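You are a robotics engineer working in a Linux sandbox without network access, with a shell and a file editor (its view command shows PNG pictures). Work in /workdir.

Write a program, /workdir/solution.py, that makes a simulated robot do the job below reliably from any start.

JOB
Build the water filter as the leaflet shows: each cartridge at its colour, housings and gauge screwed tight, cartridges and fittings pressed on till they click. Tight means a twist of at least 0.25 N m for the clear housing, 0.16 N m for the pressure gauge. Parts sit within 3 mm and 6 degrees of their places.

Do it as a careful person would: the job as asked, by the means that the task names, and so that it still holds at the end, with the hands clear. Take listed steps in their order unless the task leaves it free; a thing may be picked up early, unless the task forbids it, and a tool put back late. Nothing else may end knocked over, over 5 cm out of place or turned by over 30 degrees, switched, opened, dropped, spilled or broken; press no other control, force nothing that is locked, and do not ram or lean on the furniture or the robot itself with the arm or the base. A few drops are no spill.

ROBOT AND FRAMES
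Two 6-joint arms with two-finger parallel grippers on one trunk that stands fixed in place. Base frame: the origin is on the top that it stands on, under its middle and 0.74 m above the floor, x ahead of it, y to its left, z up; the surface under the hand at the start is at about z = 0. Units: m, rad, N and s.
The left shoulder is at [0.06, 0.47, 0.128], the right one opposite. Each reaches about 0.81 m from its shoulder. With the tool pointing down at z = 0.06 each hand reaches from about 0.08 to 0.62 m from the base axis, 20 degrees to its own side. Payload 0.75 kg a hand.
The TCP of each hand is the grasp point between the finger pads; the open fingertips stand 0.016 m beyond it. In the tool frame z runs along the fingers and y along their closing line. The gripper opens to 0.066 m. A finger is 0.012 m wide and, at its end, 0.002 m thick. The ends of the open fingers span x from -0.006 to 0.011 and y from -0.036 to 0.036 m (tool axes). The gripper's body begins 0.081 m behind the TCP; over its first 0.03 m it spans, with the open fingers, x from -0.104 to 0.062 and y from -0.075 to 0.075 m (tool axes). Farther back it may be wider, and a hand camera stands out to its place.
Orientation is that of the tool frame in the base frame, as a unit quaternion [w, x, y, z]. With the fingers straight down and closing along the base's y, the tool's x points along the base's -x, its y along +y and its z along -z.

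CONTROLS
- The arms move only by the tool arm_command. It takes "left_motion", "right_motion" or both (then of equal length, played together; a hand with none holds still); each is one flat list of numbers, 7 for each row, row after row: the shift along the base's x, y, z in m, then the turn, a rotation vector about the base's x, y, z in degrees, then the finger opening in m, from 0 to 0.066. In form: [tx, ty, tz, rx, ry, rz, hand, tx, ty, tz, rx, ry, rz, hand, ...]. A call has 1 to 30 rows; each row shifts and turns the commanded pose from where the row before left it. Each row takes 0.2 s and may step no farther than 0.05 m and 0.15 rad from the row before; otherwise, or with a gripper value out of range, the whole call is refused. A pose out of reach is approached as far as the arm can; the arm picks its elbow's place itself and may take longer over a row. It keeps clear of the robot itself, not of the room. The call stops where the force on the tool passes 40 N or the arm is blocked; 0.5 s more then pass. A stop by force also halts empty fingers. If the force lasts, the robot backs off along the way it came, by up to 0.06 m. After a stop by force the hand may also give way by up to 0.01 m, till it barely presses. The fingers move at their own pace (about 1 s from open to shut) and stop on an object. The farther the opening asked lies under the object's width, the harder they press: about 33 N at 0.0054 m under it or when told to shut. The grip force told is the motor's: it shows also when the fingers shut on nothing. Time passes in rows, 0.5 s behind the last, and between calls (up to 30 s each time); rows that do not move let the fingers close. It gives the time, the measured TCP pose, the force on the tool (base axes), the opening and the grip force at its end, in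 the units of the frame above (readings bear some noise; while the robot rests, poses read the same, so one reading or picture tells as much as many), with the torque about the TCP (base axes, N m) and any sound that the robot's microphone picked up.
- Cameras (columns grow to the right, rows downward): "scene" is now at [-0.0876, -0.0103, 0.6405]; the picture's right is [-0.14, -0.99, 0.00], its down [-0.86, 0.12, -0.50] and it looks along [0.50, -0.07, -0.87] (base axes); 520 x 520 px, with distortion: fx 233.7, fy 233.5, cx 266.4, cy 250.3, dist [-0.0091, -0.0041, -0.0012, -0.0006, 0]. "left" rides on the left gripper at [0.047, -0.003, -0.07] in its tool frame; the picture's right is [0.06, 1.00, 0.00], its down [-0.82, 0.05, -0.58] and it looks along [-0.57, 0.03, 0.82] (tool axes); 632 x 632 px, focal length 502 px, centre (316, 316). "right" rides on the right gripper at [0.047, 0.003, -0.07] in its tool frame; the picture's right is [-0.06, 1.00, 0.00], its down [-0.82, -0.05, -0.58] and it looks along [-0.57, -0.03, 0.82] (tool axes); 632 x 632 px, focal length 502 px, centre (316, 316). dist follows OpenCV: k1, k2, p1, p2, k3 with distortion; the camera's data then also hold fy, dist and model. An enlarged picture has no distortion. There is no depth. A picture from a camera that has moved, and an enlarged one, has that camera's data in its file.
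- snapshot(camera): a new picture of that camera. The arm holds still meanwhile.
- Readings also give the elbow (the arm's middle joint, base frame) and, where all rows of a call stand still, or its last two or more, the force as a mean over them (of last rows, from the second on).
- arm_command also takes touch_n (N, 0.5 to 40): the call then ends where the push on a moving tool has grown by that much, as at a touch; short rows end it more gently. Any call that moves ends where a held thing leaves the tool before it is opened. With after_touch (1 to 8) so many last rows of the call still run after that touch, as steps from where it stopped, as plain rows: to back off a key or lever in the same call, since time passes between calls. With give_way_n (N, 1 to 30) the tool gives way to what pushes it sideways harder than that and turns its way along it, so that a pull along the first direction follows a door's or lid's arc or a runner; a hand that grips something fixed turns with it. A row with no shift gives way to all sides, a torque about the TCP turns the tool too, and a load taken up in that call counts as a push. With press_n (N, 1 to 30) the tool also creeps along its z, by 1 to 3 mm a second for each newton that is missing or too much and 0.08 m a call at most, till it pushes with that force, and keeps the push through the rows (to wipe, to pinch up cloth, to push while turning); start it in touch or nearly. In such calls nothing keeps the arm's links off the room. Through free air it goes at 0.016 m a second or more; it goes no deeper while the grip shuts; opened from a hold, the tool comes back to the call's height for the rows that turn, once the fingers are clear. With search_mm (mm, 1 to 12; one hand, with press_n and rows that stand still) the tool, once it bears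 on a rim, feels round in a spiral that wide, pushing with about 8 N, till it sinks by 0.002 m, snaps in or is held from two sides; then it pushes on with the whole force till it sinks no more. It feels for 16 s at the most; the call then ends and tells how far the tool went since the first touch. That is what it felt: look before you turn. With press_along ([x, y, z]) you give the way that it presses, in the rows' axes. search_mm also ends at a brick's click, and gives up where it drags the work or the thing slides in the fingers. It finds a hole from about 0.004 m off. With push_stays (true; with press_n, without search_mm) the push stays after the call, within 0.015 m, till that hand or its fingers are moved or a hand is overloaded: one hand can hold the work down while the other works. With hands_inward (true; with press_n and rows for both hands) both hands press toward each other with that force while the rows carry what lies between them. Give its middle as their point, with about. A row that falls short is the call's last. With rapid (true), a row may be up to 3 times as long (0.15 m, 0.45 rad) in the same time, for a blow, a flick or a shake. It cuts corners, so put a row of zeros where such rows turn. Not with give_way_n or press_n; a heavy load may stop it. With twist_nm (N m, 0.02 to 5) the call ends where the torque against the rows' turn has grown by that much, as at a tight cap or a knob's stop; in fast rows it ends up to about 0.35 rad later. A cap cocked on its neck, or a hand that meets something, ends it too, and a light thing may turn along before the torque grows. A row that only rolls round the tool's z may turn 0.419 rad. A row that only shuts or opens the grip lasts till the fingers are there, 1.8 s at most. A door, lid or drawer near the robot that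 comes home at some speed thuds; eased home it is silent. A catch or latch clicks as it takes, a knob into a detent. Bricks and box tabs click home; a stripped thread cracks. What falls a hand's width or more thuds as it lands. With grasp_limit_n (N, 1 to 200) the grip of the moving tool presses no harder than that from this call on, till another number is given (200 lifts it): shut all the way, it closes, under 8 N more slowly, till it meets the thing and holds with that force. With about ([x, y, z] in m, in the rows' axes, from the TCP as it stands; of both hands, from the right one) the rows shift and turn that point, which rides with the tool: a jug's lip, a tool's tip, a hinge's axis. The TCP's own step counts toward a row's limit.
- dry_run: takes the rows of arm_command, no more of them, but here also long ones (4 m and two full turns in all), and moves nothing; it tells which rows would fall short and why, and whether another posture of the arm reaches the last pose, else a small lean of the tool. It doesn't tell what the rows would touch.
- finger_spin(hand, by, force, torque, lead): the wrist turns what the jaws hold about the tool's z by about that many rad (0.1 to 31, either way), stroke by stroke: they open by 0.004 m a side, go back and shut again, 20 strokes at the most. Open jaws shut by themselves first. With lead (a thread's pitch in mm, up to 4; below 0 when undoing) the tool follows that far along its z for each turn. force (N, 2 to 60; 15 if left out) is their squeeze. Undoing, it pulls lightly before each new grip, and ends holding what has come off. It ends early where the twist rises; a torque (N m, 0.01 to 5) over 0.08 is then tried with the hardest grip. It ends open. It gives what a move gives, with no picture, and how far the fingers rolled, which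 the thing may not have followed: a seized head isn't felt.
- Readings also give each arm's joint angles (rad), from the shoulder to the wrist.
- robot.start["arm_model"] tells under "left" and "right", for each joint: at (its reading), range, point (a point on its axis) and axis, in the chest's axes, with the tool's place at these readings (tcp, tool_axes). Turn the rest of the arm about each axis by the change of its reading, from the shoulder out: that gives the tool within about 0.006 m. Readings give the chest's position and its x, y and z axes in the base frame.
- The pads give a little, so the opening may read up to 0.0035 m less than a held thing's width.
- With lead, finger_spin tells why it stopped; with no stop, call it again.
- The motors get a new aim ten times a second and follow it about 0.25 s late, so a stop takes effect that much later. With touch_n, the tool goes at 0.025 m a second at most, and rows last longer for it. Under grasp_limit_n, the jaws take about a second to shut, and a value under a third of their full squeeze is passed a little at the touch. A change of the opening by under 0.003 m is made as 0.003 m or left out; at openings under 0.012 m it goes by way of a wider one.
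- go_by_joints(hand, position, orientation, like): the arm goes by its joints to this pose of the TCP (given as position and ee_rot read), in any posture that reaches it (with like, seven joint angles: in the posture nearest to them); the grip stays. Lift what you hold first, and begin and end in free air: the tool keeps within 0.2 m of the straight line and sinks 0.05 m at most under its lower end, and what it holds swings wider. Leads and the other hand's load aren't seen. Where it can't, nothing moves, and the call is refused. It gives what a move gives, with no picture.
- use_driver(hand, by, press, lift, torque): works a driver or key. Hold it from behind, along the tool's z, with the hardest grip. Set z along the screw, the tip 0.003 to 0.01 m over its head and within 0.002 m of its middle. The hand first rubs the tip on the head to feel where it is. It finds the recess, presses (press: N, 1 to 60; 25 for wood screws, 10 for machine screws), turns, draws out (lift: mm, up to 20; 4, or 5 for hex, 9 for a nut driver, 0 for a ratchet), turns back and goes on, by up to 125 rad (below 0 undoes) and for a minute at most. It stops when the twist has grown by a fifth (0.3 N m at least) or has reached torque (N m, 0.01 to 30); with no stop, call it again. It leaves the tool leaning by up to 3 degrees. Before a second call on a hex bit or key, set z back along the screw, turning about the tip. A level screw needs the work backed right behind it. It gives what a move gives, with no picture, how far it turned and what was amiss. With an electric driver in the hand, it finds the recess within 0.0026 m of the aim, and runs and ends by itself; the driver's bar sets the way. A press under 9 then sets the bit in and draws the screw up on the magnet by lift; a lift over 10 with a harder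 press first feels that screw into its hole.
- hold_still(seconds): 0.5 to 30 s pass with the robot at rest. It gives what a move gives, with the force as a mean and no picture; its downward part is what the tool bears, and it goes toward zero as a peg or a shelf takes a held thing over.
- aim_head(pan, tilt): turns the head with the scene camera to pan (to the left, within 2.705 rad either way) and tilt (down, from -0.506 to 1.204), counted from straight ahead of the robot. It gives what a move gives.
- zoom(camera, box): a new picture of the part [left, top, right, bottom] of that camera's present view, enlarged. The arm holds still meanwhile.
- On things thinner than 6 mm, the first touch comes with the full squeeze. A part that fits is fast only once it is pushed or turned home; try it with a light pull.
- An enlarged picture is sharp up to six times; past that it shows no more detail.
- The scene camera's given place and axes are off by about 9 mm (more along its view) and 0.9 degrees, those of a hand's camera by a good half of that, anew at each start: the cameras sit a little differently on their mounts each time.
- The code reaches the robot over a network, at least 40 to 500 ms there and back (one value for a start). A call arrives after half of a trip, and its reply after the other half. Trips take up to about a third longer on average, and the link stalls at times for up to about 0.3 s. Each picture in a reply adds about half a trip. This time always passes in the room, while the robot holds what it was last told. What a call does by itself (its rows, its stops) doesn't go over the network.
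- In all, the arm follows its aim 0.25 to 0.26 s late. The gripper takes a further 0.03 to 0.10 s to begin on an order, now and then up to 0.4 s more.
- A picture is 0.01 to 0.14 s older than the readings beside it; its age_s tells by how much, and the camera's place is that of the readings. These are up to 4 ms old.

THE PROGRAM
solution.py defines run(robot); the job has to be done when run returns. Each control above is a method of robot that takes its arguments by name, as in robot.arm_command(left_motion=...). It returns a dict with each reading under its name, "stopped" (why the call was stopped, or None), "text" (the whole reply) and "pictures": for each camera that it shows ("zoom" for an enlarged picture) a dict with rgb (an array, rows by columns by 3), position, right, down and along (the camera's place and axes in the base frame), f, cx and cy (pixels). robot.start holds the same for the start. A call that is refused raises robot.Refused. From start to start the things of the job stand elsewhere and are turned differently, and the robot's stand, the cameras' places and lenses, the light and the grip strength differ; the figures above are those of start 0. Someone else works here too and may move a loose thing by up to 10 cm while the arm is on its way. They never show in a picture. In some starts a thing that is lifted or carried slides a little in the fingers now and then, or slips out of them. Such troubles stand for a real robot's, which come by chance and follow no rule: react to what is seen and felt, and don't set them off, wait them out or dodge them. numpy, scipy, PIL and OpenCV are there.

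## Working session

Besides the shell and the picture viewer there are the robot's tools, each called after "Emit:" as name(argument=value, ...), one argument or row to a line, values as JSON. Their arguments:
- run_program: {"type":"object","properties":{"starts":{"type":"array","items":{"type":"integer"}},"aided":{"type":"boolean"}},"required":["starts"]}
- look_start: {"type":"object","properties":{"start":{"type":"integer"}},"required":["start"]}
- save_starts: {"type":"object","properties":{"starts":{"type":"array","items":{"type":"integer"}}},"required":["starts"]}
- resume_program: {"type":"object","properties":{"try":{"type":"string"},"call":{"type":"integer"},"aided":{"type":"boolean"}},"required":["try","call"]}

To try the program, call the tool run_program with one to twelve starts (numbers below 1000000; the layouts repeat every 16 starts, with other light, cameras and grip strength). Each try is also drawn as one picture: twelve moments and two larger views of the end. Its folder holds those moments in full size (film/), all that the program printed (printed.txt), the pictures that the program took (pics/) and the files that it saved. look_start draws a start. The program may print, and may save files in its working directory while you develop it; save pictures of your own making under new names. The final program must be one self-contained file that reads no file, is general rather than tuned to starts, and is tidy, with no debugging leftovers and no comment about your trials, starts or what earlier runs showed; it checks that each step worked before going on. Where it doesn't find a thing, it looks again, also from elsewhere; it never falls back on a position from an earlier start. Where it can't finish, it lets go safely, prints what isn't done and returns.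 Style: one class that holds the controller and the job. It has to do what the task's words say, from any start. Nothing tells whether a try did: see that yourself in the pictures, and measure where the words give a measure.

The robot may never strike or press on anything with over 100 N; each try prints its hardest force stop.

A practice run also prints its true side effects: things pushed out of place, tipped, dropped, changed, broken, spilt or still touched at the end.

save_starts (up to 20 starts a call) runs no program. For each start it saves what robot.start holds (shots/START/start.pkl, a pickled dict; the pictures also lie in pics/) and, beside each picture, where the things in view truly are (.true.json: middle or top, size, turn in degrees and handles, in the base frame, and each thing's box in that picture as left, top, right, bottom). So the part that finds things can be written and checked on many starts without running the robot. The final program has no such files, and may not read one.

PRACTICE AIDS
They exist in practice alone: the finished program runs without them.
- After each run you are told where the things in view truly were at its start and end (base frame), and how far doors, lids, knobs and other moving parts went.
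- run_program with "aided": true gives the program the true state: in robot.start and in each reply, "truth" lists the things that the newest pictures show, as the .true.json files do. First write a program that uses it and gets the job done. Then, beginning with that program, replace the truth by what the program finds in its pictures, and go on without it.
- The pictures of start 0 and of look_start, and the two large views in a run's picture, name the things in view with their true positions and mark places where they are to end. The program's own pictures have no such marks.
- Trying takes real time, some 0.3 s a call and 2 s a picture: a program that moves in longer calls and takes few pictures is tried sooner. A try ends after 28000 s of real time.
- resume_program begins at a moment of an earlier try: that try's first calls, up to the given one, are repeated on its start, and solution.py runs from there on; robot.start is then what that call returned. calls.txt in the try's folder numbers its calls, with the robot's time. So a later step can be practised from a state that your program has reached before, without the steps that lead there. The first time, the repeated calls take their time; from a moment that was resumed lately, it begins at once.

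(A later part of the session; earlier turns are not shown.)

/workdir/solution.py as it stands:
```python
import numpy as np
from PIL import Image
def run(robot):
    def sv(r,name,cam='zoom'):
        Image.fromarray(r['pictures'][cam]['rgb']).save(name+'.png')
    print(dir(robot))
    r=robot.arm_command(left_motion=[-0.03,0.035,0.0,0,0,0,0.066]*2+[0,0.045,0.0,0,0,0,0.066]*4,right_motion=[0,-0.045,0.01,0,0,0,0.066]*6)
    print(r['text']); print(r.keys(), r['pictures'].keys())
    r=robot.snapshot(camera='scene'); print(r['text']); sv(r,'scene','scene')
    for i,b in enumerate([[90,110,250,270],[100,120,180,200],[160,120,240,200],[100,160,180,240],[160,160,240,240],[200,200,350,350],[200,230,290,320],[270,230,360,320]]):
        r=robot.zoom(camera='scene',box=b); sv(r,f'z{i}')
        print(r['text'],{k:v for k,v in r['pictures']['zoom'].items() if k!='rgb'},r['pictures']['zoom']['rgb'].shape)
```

Emit:
run_program(
  starts=[4],
  aided=true,
)

```text
start 4: the program ran to its end; ended at 5 s after 10 calls; force stops 0; side effects: none; picture: runs/004_start4/film.png
truly, at the start (base frame, m): red seal ring middle [0.54, -0.013, 0.015], turned -93.0 degrees; red seal ring middle [0.536, -0.084, 0.015], turned -93.0 degrees; red seal ring middle [0.531, -0.156, 0.015], turned -93.0 degrees; white cartridge middle [0.331, 0.273, 0.044], turned -148.0 degrees; clear housing middle [0.207, -0.241, 0.064], turned -25.0 degrees; black cartridge middle [0.256, 0.207, 0.044], turned -44.0 degrees; clear housing middle [0.26, -0.343, 0.064], turned -61.0 degrees; green cartridge middle [0.445, 0.196, 0.044], turned 124.0 degrees; clear housing middle [0.498, -0.248, 0.064], turned -87.0 degrees; inlet elbow middle [0.207, 0.397, 0.018], turned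 -48.0 degrees; blue knob middle [0.425, -0.465, 0.014], turned -32.0 degrees; swan neck spout middle [0.393, -0.311, 0.07], turned 117.0 degrees; yellow month wheel middle [0.185, 0.296, 0.007], turned -155.0 degrees; pressure gauge middle [0.479, 0.384, 0.017], turned -106.0 degrees; filter base middle [0.365, -0.05, 0.035], turned -90.0 degrees; ring rest middle [0.536, -0.084, 0.006], turned -93.0 degrees
truly, at the end (base frame, m): red seal ring middle [0.54, -0.013, 0.015], turned -93.0 degrees; red seal ring middle [0.536, -0.084, 0.015], turned -93.0 degrees; red seal ring middle [0.531, -0.156, 0.015], turned -93.0 degrees; white cartridge middle [0.331, 0.273, 0.044], turned -148.0 degrees; clear housing middle [0.207, -0.241, 0.064], turned -25.0 degrees; black cartridge middle [0.256, 0.207, 0.044], turned -44.0 degrees; clear housing middle [0.26, -0.343, 0.064], turned -61.0 degrees; green cartridge middle [0.445, 0.196, 0.044], turned 124.0 degrees; clear housing middle [0.498, -0.248, 0.064], turned -87.0 degrees; inlet elbow middle [0.207, 0.397, 0.018], turned -48.0 degrees; blue knob middle [0.425, -0.465, 0.014], turned -32.0 degrees; swan neck spout middle [0.393, -0.311, 0.07], turned 117.0 degrees; yellow month wheel middle [0.185, 0.296, 0.007], turned -155.0 degrees; pressure gauge middle [0.479, 0.384, 0.017], turned -106.0 degrees; filter base middle [0.365, -0.05, 0.035], turned -90.0 degrees; foot gasket middle [0.265, -0.61, 0.014], turned -90.0 degrees
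n about the tool's z of", 'chest position', 'chest axes', 'head pan, tilt', 'truth', 'pictures']) dict_keys([])
taken
3.22 times; it has an f, cx and cy of its own {'position': array([-0.0769, -0.0015,  0.6515]), 'right': array([-0.0181, -0.9998,  0.    ]), 'down': array([-0.7868,  0.0142, -0.6171]), 'along': array([ 0.617 , -0.0112, -0.7869]), 'f': 797.5, 'cx': 572.7, 'cy': 455.5, 'age_s': 0.035} (520, 520, 3)
6.42 times; it has an f, cx and cy of its own {'position': array([-0.0769, -0.0015,  0.6515]), 'right': array([-0.0181, -0.9998,  0.    ]), 'down': array([-0.7868,  0.0142, -0.6171]), 'along': array([ 0.617 , -0.0112, -0.7869]), 'f': 1589.7, 'cx': 1075.3, 'cy': 842.7, 'age_s': 0.042} (520, 520, 3)
6.47 times; it has an f, cx and cy of its own {'position': array([-0.0769, -0.0015,  0.6515]), 'right': array([-0.0181, -0.9998,  0.    ]), 'down': array([-0.7868,  0.0142, -0.6171]), 'along': array([ 0.617 , -0.0112, -0.7869]), 'f': 1600.2, 'cx': 690.1, 'cy': 845.3, 'age_s': 0.043} (520, 520, 3)
6.44 times; it has an f, cx and cy of its own {'position': array([-0.0769, -0.0015,  0.6515]), 'right': array([-0.0181, -0.9998,  0.    ]), 'down': array([-0.7868,  0.0142, -0.6171]), 'along': array([ 0.617 , -0.0112, -0.7869]), 'f': 1594.9, 'cx': 1077.1, 'cy': 585.1, 'age_s': 0.03} (520, 520, 3)
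6.49 times; it has an f, cx and cy of its own {'position': array([-0.0769, -0.0015,  0.6515]), 'right': array([-0.0181, -0.9998,  0.    ]), 'down': array([-0.7868,  0.0142, -0.6171]), 'along': array([ 0.617 , -0.0112, -0.7869]), 'f': 1605.5, 'cx': 690.9, 'cy': 586.7, 'age_s': 0.04} (520, 520, 3)
3.45 times; it has an f, cx and cy of its own {'position': array([-0.0769, -0.0015,  0.6515]), 'right': array([-0.0181, -0.9998,  0.    ]), 'down': array([-0.7868,  0.0142, -0.6171]), 'along': array([ 0.617 , -0.0112, -0.7869]), 'f': 853.8, 'cx': 229.9, 'cy': 173.9, 'age_s': 0.014} (520, 520, 3)
5.76 times; it has an f, cx and cy of its own {'position': array([-0.0769, -0.0015,  0.6515]), 'right': array([-0.0181, -0.9998,  0.    ]), 'down': array([-0.7868,  0.0142, -0.6171]), 'along': array([ 0.617 , -0.0112, -0.7869]), 'f': 1425.6, 'cx': 383.4, 'cy': 117.0, 'age_s': 0.044} (520, 520, 3)
5.75 times; it has an f, cx and cy of its own {'position': array([-0.0769, -0.0015,  0.6515]), 'right': array([-0.0181, -0.9998,  0.    ]), 'down': array([-0.7868,  0.0142, -0.6171]), 'along': array([ 0.617 , -0.0112, -0.7869]), 'f': 1422.8, 'cx': -20.5, 'cy': 116.7, 'age_s': 0.041} (520, 520, 3)
```

```bash
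cd /workdir; ls . runs/004_start4 runs/004_start4/*; head -c 3500 runs/004_start4/printed.txt; cat runs/004_start4/calls.txt
```

```text
runs/004_start4/calls.txt
runs/004_start4/film.png
runs/004_start4/printed.txt
runs/004_start4/scene.png
runs/004_start4/solution.py
runs/004_start4/z0.png
runs/004_start4/z1.png
runs/004_start4/z2.png
runs/004_start4/z3.png
runs/004_start4/z4.png
runs/004_start4/z5.png
runs/004_start4/z6.png
runs/004_start4/z7.png

.:
dev
pics
runs
shots
solution.py
start0

runs/004_start4:
calls.txt
film
film.png
pics
printed.txt
scene.png
solution.py
z0.png
z1.png
z2.png
z3.png
z4.png
z5.png
z6.png
z7.png

runs/004_start4/film:
00_0s.png
01_0s.png
02_0s.png
03_2s.png
04_2s.png
05_2s.png
06_2s.png
07_2s.png
08_2s.png
09_5s.png
10_5s.png
11_5s.png

runs/004_start4/pics:
000_left.json
000_left.png
000_right.json
000_right.png
000_scene.json
000_scene.png
002_scene.json
002_scene.png
003_zoom.json
003_zoom.png
004_zoom.json
004_zoom.png
005_zoom.json
005_zoom.png
006_zoom.json
006_zoom.png
007_zoom.json
007_zoom.png
008_zoom.json
008_zoom.png
009_zoom.json
009_zoom.png
010_zoom.json
010_zoom.png
['Refused', '__class__', '__delattr__', '__dict__', '__dir__', '__doc__', '__eq__', '__firstlineno__', '__format__', '__ge__', '__getattr__', '__getattribute__', '__getstate__', '__gt__', '__hash__', '__init__', '__init_subclass__', '__le__', '__lt__', '__module__', '__ne__', '__new__', '__reduce__', '__reduce_ex__', '__repr__', '__setattr__', '__sizeof__', '__static_attributes__', '__str__', '__subclasshook__', '__weakref__', '_answer', '_n', 'start']
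t: 1.8
left_position: [0.2685, 0.5505, 0.2199]
left_ee_rot: [-0.007, 0.0, 1.0, -0.003]
left_ft_force: [-2.2, -0.3, -1.0]
left_wrist_torque: [-0.06, 0.03, -0.03]
left_grip_width: 0.066
left_grip_force: 0.1
left_joint angles: [-0.37, -0.438, 0.0, 2.026, 0.002, 1.571, -0.37]
left_elbow: [-0.008, 0.4431, 0.425]
right_position: [0.3492, -0.3368, 0.2863]
right_ee_rot: [-0.005, 0.0, 1.0, -0.002]
right_ft_force: [3.3, 1.4, 1.8]
right_wrist_torque: [0.02, -0.13, 0.01]
right_grip_width: 0.066
right_grip_force: 0.1
right_joint angles: [0.431, -0.112, 0.0, 1.504, 0.002, 1.763, 0.431]
right_elbow: [0.0831, -0.4591, 0.4331]
left joints allow a turn about the tool's z of: [2.618, -3.316]
right joints allow a turn about the tool's z of: [2.618, -3.491]
chest position: [-0.0001, 0.0, 0.128]
chest axes: [[1.0, 0.0, 0.0], [0.0, 1.0, 0.0], [0.0, 0.0, 1.0]]
head pan, tilt: [-0.017, 0.906]
dict_keys(['stopped', 'text', 't', 'left_position', 'left_ee_rot', 'left_ft_force', 'left_wrist_torque', 'left_grip_width', 'left_grip_force', 'left_joint angles', 'left_elbow', 'right_position', 'right_ee_rot', 'right_ft_force', 'right_wrist_torque', 'right_grip_width', 'right_grip_force', 'right_joint angles', 'right_elbow', "left joints allow a turn about the tool's z of", "right joints allow a turn about the tool's z of", 'chest position', 'chest axes', 'head pan, tilt', 'truth', 'pictures']) dict_keys([])
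taken
3.22 times; it has an f, cx and cy of its own {'position': array([-0.0769, -0.0015,  0.6515]), 'right': array([-0.0181, -0.9998,  0.    ]), 'down': array([-0.7868,  0.0142, -0.6171]), 'along': array([ 0.617 , -0.0112, -0.7869]), 'f': 797.5, 'cx': 572.7, 'cy': 455.5, 'age_s': 0.035} (520, 520, 3)
6.42 times; it has an f, cx and cy of its own {'position': array([-0.0769, -0.0015,  0.6515]), 'right': array([-0.0181, -0.9998,  0.    ]), 'down': array([-0.7868,  0.0142, -0.6171]), 'along': array([ 0.617 , -0.0112, -0.7869]), 'f': 1589.7, 'cx': 1075.3, 'cy': 842.7, 'age_s': 0.042} (520, 520, 3)
6.47 times; it has an f, cx and cy of its own {'position': array([-0.0769, -0.0015,  0.6515]), 'right': array([-0.0181, -0.9998,  0.    ]), 'down': array([-0.7868,  0.0142, -0.6171]), 'along': array([ 0.617 , -0.0112, -0.7869]), 'f': 1600.2, 'cx': 690.1, 'cy': 845.3, 'age_s': 0.043} (520, 520, 3)
6.44 times; it has an f, cx and cy of its own {'position': array([-0.0769, -0.0015,  0.6515]), 'right': array([-0.0181, -0.9998,  0.    ]), 'down': array([-0.7868,  0.0142, -0.6171]), 'along': array([ 0.617 , -0.0112, -0.7869]), 'f': 1594.9, 'cx': 1077.1, 'cy': 585.1, 'age_s': 0.03} (520, 520, 3)
6.49 times; it has an f, cx and cy of its own {'position': array([-0.0769, -0.0015,  0.6515]), 'right': array([-0.0181, -0.9998,  0.    ]), 'down': array([-0.7868,  0.0142, -0.6171]), 'along': array([ 0.617 , -0.0112, -0.7869]), 'f': 1605.5, 'cx': 690.9, 'cy': 586.7, 'age_s': 0.04} (520, 520, 3)
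3.45 times; it has an f, cx and cy of its own {'position': array([-0.0769, -0.0015,  0.6515]), 'right': array([-0.0181, -0.9998,  0.    ]), 'down': arr1 1.8 s arm_command
2 1.9 s snapshot
3 2.2 s zoom
4 2.6 s zoom
5 2.9 s zoom
6 3.2 s zoom
7 3.6 s zoom
8 4.0 s zoom
9 4.3 s zoom
10 4.6 s zoom
```

```bash
cd /workdir; cat > dev/mont.py <<'E'
import sys
from PIL import Image
out=sys.argv[1]; cols=int(sys.argv[2]); size=int(sys.argv[3]); fs=sys.argv[4:]
rows=(len(fs)+cols-1)//cols
im=Image.new('RGB',(cols*size,rows*size))
from PIL import ImageDraw
for i,f in enumerate(fs):
    a=Image.open(f).convert('RGB'); a=a.resize((size,size*a.size[1]//a.size[0]),Image.LANCZOS)
    ImageDraw.Draw(a).text((3,3),f.split('/')[-1],fill=(255,255,0))
    im.paste(a,((i%cols)*size,(i//cols)*size))
im.save(out)
E
cd runs/004_start4; python3 ../../dev/mont.py ../../dev/a.png 2 780 z1.png z2.png z3.png z4.png;  python3 ../../dev/mont.py ../../dev/b.png 2 700 z0.png z5.png z6.png z7.png
```

```text
(no output)
```

View /workdir/dev/a.png

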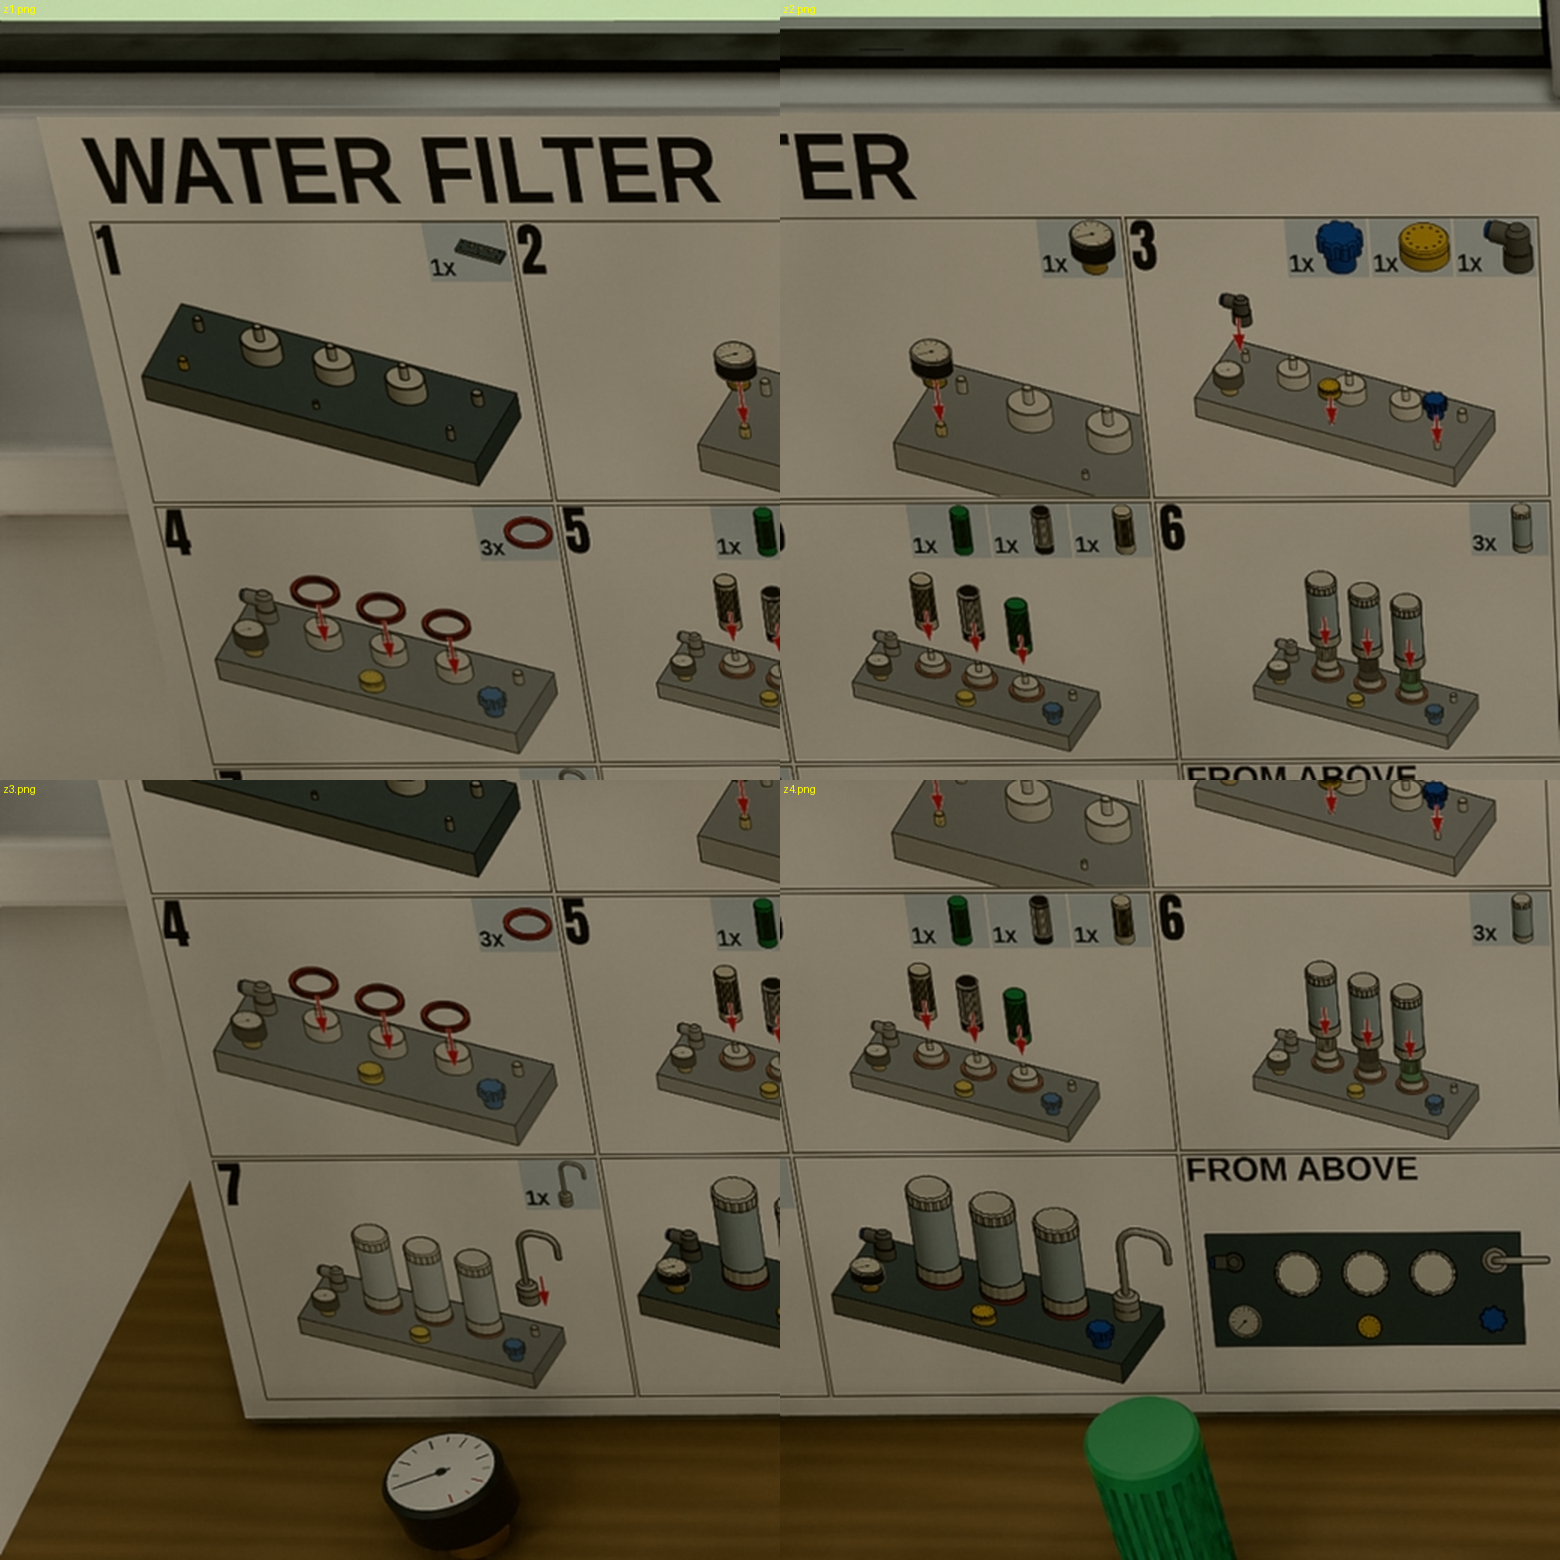

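View /workdir/dev/b.png

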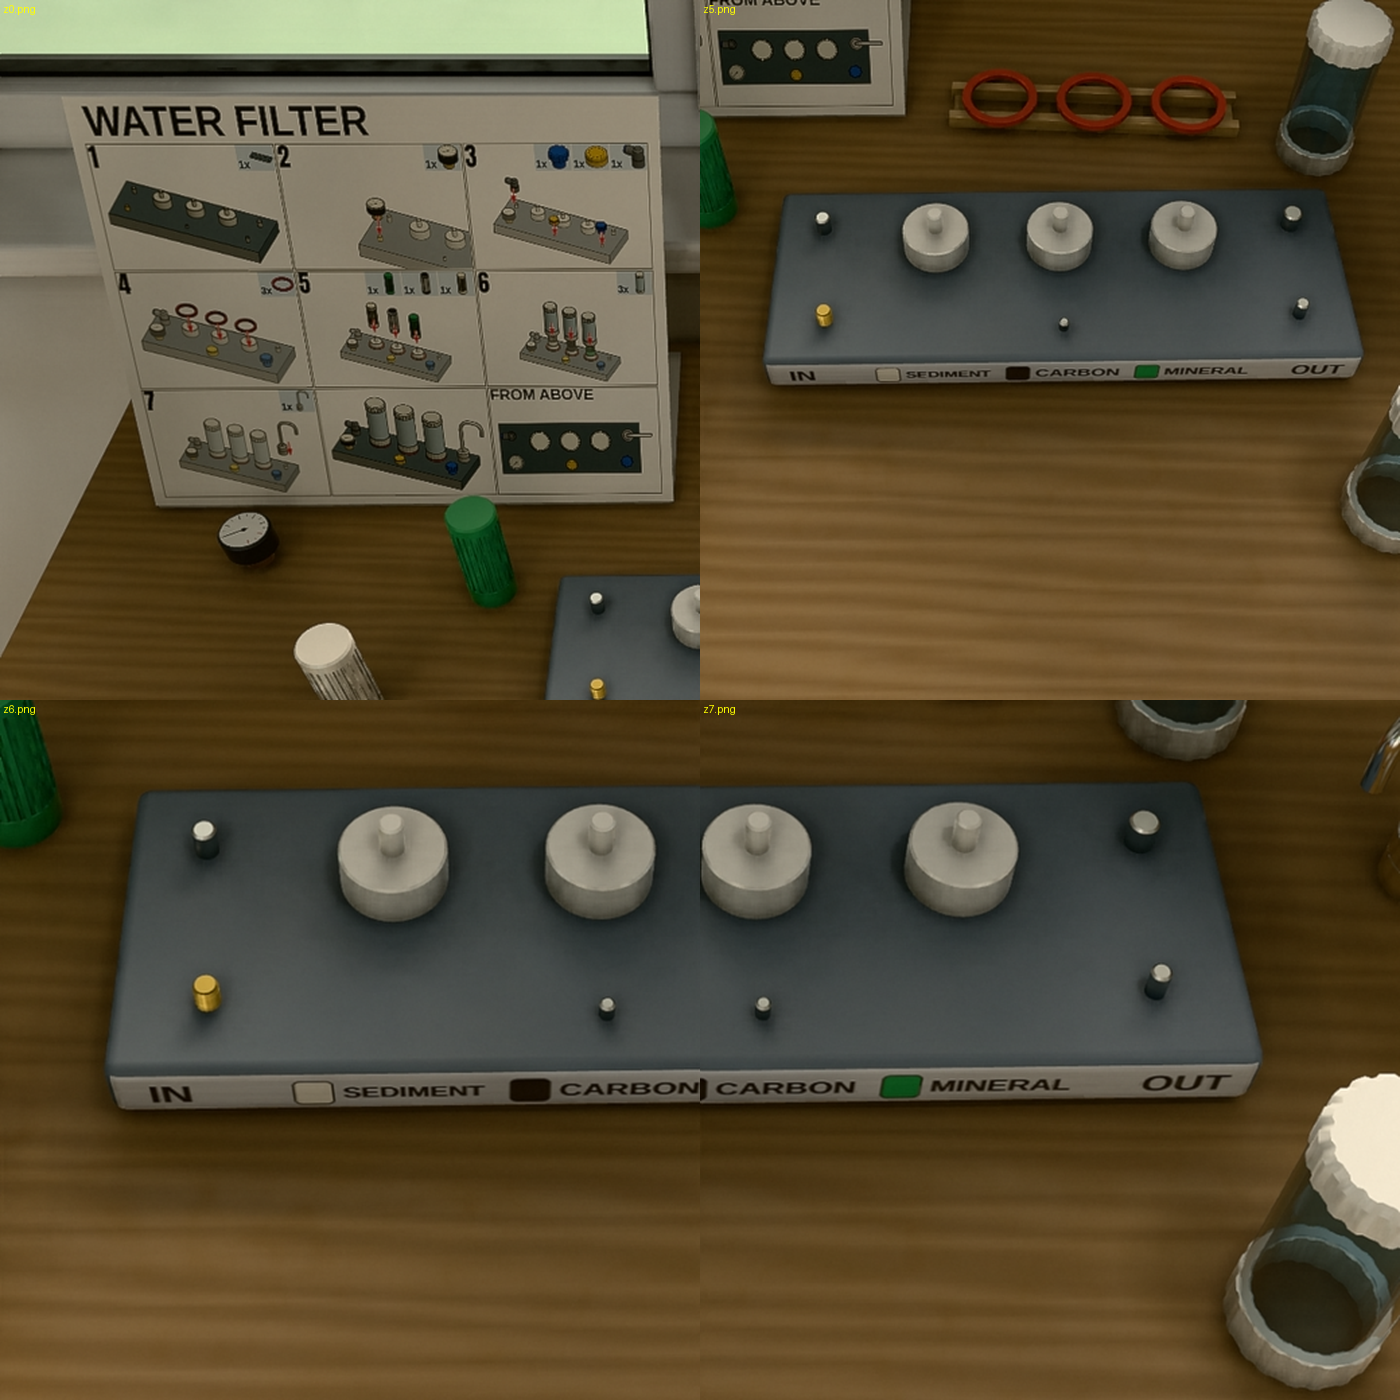

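View /workdir/runs/004_start4/film.png

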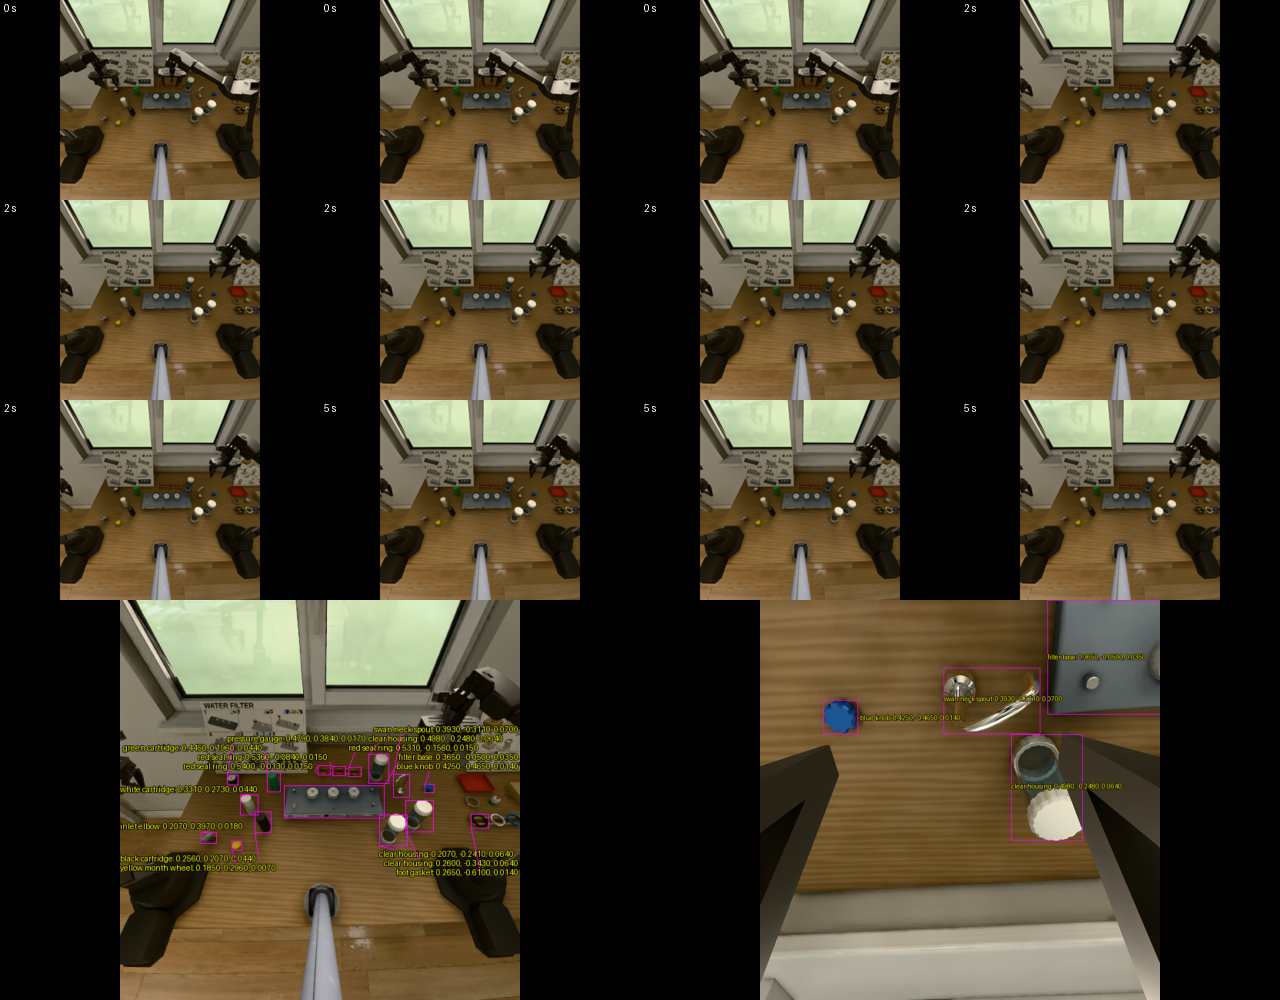

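```bash
cd /workdir; cat > dev/lib0.py <<'E'
import numpy as np, pickle, time
from PIL import Image
from scipy.spatial.transform import Rotation as Rot
np.set_printoptions(precision=4,suppress=True,linewidth=150)
DOWN=np.diag([-1.,1,-1])
def Rz(a): return Rot.from_euler('z',a,degrees=True).as_matrix()
def q2R(q): return Rot.from_quat([q[1],q[2],q[3],q[0]]).as_matrix()
class B:
    def __init__(s,robot):
        s.robot=robot; s.r=dict(robot.start); s.log=[]; s.n=0
        s.model=robot.start.get('arm_model')
        s.cmd={h:s.pose(h) for h in('left','right')}
        s.grip={h:0.066 for h in('left','right')}
        s.truth={}
        s.rec('start',{},robot.start)
    def rec(s,name,kw,r):
        d={k:v for k,v in r.items() if k!='pictures'}
        d['pictures']={c:{k:v for k,v in p.items() if k!='rgb'} for c,p in r.get('pictures',{}).items()}
        s.log.append((s.n,name,kw,d))
    def call(s,name,**kw):
        s.n+=1
        r=getattr(s.robot,name)(**kw)
        s.r.update({k:v for k,v in r.items()})
        s.rec(name,kw,r)
        return r
    def save(s): pickle.dump(s.log,open('log.pkl','wb'))
    def pose(s,h): return np.array(s.r[h+'_position']),q2R(s.r[h+'_ee_rot'])
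    def go(s,h,p,R=None,g=None,step=0.04,hold=0,frm=None,**kw):
        p0,R0=frm or s.cmd[h]
        p=np.array(p,float)
        if R is None: R=R0
        if g is not None: s.grip[h]=g
        d=p-p0; w=Rot.from_matrix(R@R0.T).as_rotvec()
        n=int(max(1,np.ceil(np.linalg.norm(d)/step),np.ceil(np.linalg.norm(w)/0.14)))
        rows=[list(d/n)+list(np.degrees(w/n))+[s.grip[h]]]*n+[[0]*6+[s.grip[h]]]*hold
        for i in range(0,len(rows),30):
            r=s.call('arm_command',**{h+'_motion':[float(x) for row in rows[i:i+30] for x in row]},**kw)
            if r['stopped']: print('STOPPED',r['stopped']); break
        s.cmd[h]=(p,R)
        return r
    def err(s,h):
        p,R=s.pose(h); pc,Rc=s.cmd[h]
        return 'err mm %s deg %s F %s'%(np.round((p-pc)*1000,1),np.round(np.degrees(Rot.from_matrix(R@Rc.T).as_rotvec()),1),s.r[h+'_ft_force'])
E
cat dev/lib0.py > solution.py; cat >> solution.py <<'E'
def run(robot):
    b=B(robot)
    t0=time.time()
    h='right'
    print(b.err(h))
    for i in range(3):
        b.go(h,b.cmd[h][0]); print('zero',b.err(h))
    for d in [(0,0,.001)]*8+[(0,0,-.001)]*12+[(0.001,0,0)]*8+[(-0.001,0,0)]*12+[(0,0.001,0)]*8+[(0,-0.001,0)]*12:
        b.go(h,b.cmd[h][0]+d); print(d,b.pose(h)[0],b.err(h),b.r['t'])
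    r=b.call('hold_still',seconds=3); print('hold',b.err(h))
    print(time.time()-t0)
    b.go('left',[0.3,0.5,0.25])
    rng=np.random.default_rng(0)
    for h in ['right','left']:
        for i in range(16):
            yaw=rng.uniform(-100,100)+(45 if h=='right' else -45)
            R=Rz(yaw)@DOWN
            z=rng.uniform(0.17,0.27)
            c=np.array([0.37,-0.05+rng.uniform(-.1,.1),0.0])
            p=c-Rz(yaw)@np.array([0.10,0,0])+[0,0,z]
            if h=='left': p[1]=max(p[1],-0.08)
            b.go(h,p,R); print(h,round(yaw),b.pose(h)[0],b.err(h),b.r[h+'_joint angles'])
            b.call('snapshot',camera=h)
        b.go(h,[0.3,0.5 if h=='left' else -0.45,0.28],DOWN)
    print(time.time()-t0)
    b.save()
E
```

```text
(no output)
```

Emit:
run_program(
  starts=[4],
  aided=true,
)

```text
start 4: the program ran to its end; ended at 143 s after 131 calls; force stops 0; side effects: none; picture: runs/005_start4/film.png
truly, at the start (base frame, m): red seal ring middle [0.54, -0.013, 0.015], turned -93.0 degrees; red seal ring middle [0.536, -0.084, 0.015], turned -93.0 degrees; red seal ring middle [0.531, -0.156, 0.015], turned -93.0 degrees; white cartridge middle [0.331, 0.273, 0.044], turned -148.0 degrees; clear housing middle [0.207, -0.241, 0.064], turned -25.0 degrees; black cartridge middle [0.256, 0.207, 0.044], turned -44.0 degrees; clear housing middle [0.26, -0.343, 0.064], turned -61.0 degrees; green cartridge middle [0.445, 0.196, 0.044], turned 124.0 degrees; clear housing middle [0.498, -0.248, 0.064], turned -87.0 degrees; inlet elbow middle [0.207, 0.397, 0.018], turned -48.0 degrees; blue knob middle [0.425, -0.465, 0.014], turned -32.0 degrees; swan neck spout middle [0.393, -0.311, 0.07], turned 117.0 degrees; yellow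 month wheel middle [0.185, 0.296, 0.007], turned -155.0 degrees; pressure gauge middle [0.479, 0.384, 0.017], turned -106.0 degrees; filter base middle [0.365, -0.05, 0.035], turned -90.0 degrees; ring rest middle [0.536, -0.084, 0.006], turned -93.0 degrees
truly, at the end (base frame, m): red seal ring middle [0.54, -0.013, 0.015], turned -93.0 degrees; red seal ring middle [0.536, -0.084, 0.015], turned -93.0 degrees; red seal ring middle [0.531, -0.156, 0.015], turned -93.0 degrees; white cartridge middle [0.331, 0.273, 0.044], turned -148.0 degrees; clear housing middle [0.207, -0.241, 0.064], turned -25.0 degrees; black cartridge middle [0.256, 0.207, 0.044], turned -44.0 degrees; clear housing middle [0.26, -0.343, 0.064], turned -61.0 degrees; green cartridge middle [0.445, 0.196, 0.044], turned 124.0 degrees; clear housing middle [0.498, -0.248, 0.064], turned -87.0 degrees; inlet elbow middle [0.207, 0.397, 0.018], turned -48.0 degrees; blue knob middle [0.425, -0.465, 0.014], turned -32.0 degrees; swan neck spout middle [0.393, -0.311, 0.07], turned 117.0 degrees; yellow month wheel middle [0.185, 0.296, 0.007], turned -155.0 degrees; pressure gauge middle [0.479, 0.384, 0.017], turned -106.0 degrees; foot gasket middle [0.265, -0.61, 0.014], turned -90.0 degrees; foot flange middle [0.355, -0.63, 0.006], turned -90.0 degrees
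.5] F [-4.0, -1.9, -0.8] [0.562, 0.304, 0.0, 1.342, -0.003, 1.531, -2.365]
left -128 [0.4228 0.1143 0.2461] err mm [-9.  28.3 -7.2] deg [1.1 1.9 9.5] F [-2.7, 1.6, 0.2] [0.771, 0.784, 0.0, 0.276, 0.012, 2.121, -1.295]
left -97 [0.4221 0.112  0.2516] err mm [ 39.7 151.1  -6. ] deg [ -0.    1.1 -20.6] F [-1.1, 2.9, 0.1] [0.777, 0.791, 0.0, 0.241, 0.012, 2.128, -1.274]
left -78 [0.3881 0.1861 0.1668] err mm [ 39.3 148.3 -18.2] deg [  0.5   2.5 -21. ] F [5.0, -3.6, 1.2] [0.707, 0.295, 0.0, 1.381, 0.012, 1.51, -1.018]
left 14 [0.3091 0.0737 0.1848] err mm [ 36.  153.7  -8.3] deg [  0.4   0.2 -20.9] F [-1.3, 2.8, -0.1] [1.011, 0.391, 0.0, 1.173, -0.002, 1.583, 0.894]
left -64 [0.3611 0.1104 0.182 ] err mm [ 34.8 152.3  -7.9] deg [  0.1   0.9 -20.6] F [-3.8, 2.7, -0.9] [0.869, 0.401, 0.0, 1.169, 0.009, 1.585, -0.609]
left -29 [0.3201 0.1808 0.188 ] err mm [ 37.6 148.  -11.9] deg [  0.1   1.  -21.1] F [2.8, -2.5, 0.6] [0.834, 0.117, 0.0, 1.559, 0.007, 1.484, -0.04]
left -105 [0.4321 0.1714 0.2545] err mm [ 36.1 151.8  -9.7] deg [  0.1   1.6 -20.6] F [-5.1, 3.8, -3.0] [0.672, 0.501, 0.0, 0.759, 0.012, 1.908, -1.522]
left -124 [0.4668 0.2673 0.221 ] err mm [ 41.  148.9 -11.9] deg [  0.3   2.8 -20.3] F [5.5, -2.8, 2.4] [0.459, 0.379, 0.0, 1.073, 0.009, 1.738, -2.058]
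left -57 [0.3564 0.183  0.2544] err mm [ 41.  149.2 -11.1] deg [  0.1   1.4 -20.9] F [2.5, -2.3, 0.8] [0.764, 0.208, 0.0, 1.213, 0.012, 1.742, -0.593]
left -60 [0.3563 0.2858 0.227 ] err mm [ 36.4 150.2  -5. ] deg [ -0.1   1.7 -20.6] F [2.8, -2.6, 2.0] [0.55, -0.017, 0.0, 1.595, 0.012, 1.59, -0.859]
left 45 [0.3356 0.0833 0.2091] err mm [ 36.6 152.2  -6.9] deg [  0.7   0.2 -21. ] F [-3.5, 4.2, -1.1] [0.955, 0.428, 0.0, 1.033, -0.005, 1.691, 1.368]
left -46 [0.3379 0.2267 0.2132] err mm [ 38.  148.2  -9.7] deg [  0.1   1.3 -20.8] F [3.1, -2.9, 0.9] [0.714, 0.047, 0.0, 1.562, 0.009, 1.552, -0.445]
left -62 [0.3581 0.2315 0.2357] err mm [ 34.9 150.9  -7.7] deg [ -0.1   1.1 -21. ] F [-2.8, 2.1, -1.7] [0.668, 0.087, 0.0, 1.436, 0.01, 1.635, -0.78]
left 41 [0.3278 0.0839 0.174 ] err mm [ 32.8 154.2  -7.5] deg [  0.6   0.1 -21.3] F [-2.7, 4.2, -1.4] [0.967, 0.401, 0.0, 1.194, -0.005, 1.557, 1.318]
left 40 [0.3302 0.0686 0.2574] err mm [ 36.3 148.6  -9.4] deg [  0.7   0.  -20.8] F [-3.1, 4.5, -3.9] [0.981, 0.529, 0.0, 0.702, -0.007, 1.92, 1.321]
left 28 [0.3207 0.1411 0.2566] err mm [ 39.2 146.2 -11.5] deg [  0.9   0.6 -20.4] F [2.5, -3.0, 2.6] [0.904, 0.234, 0.0, 1.168, -0.005, 1.758, 1.028]
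166.19126796722412
```

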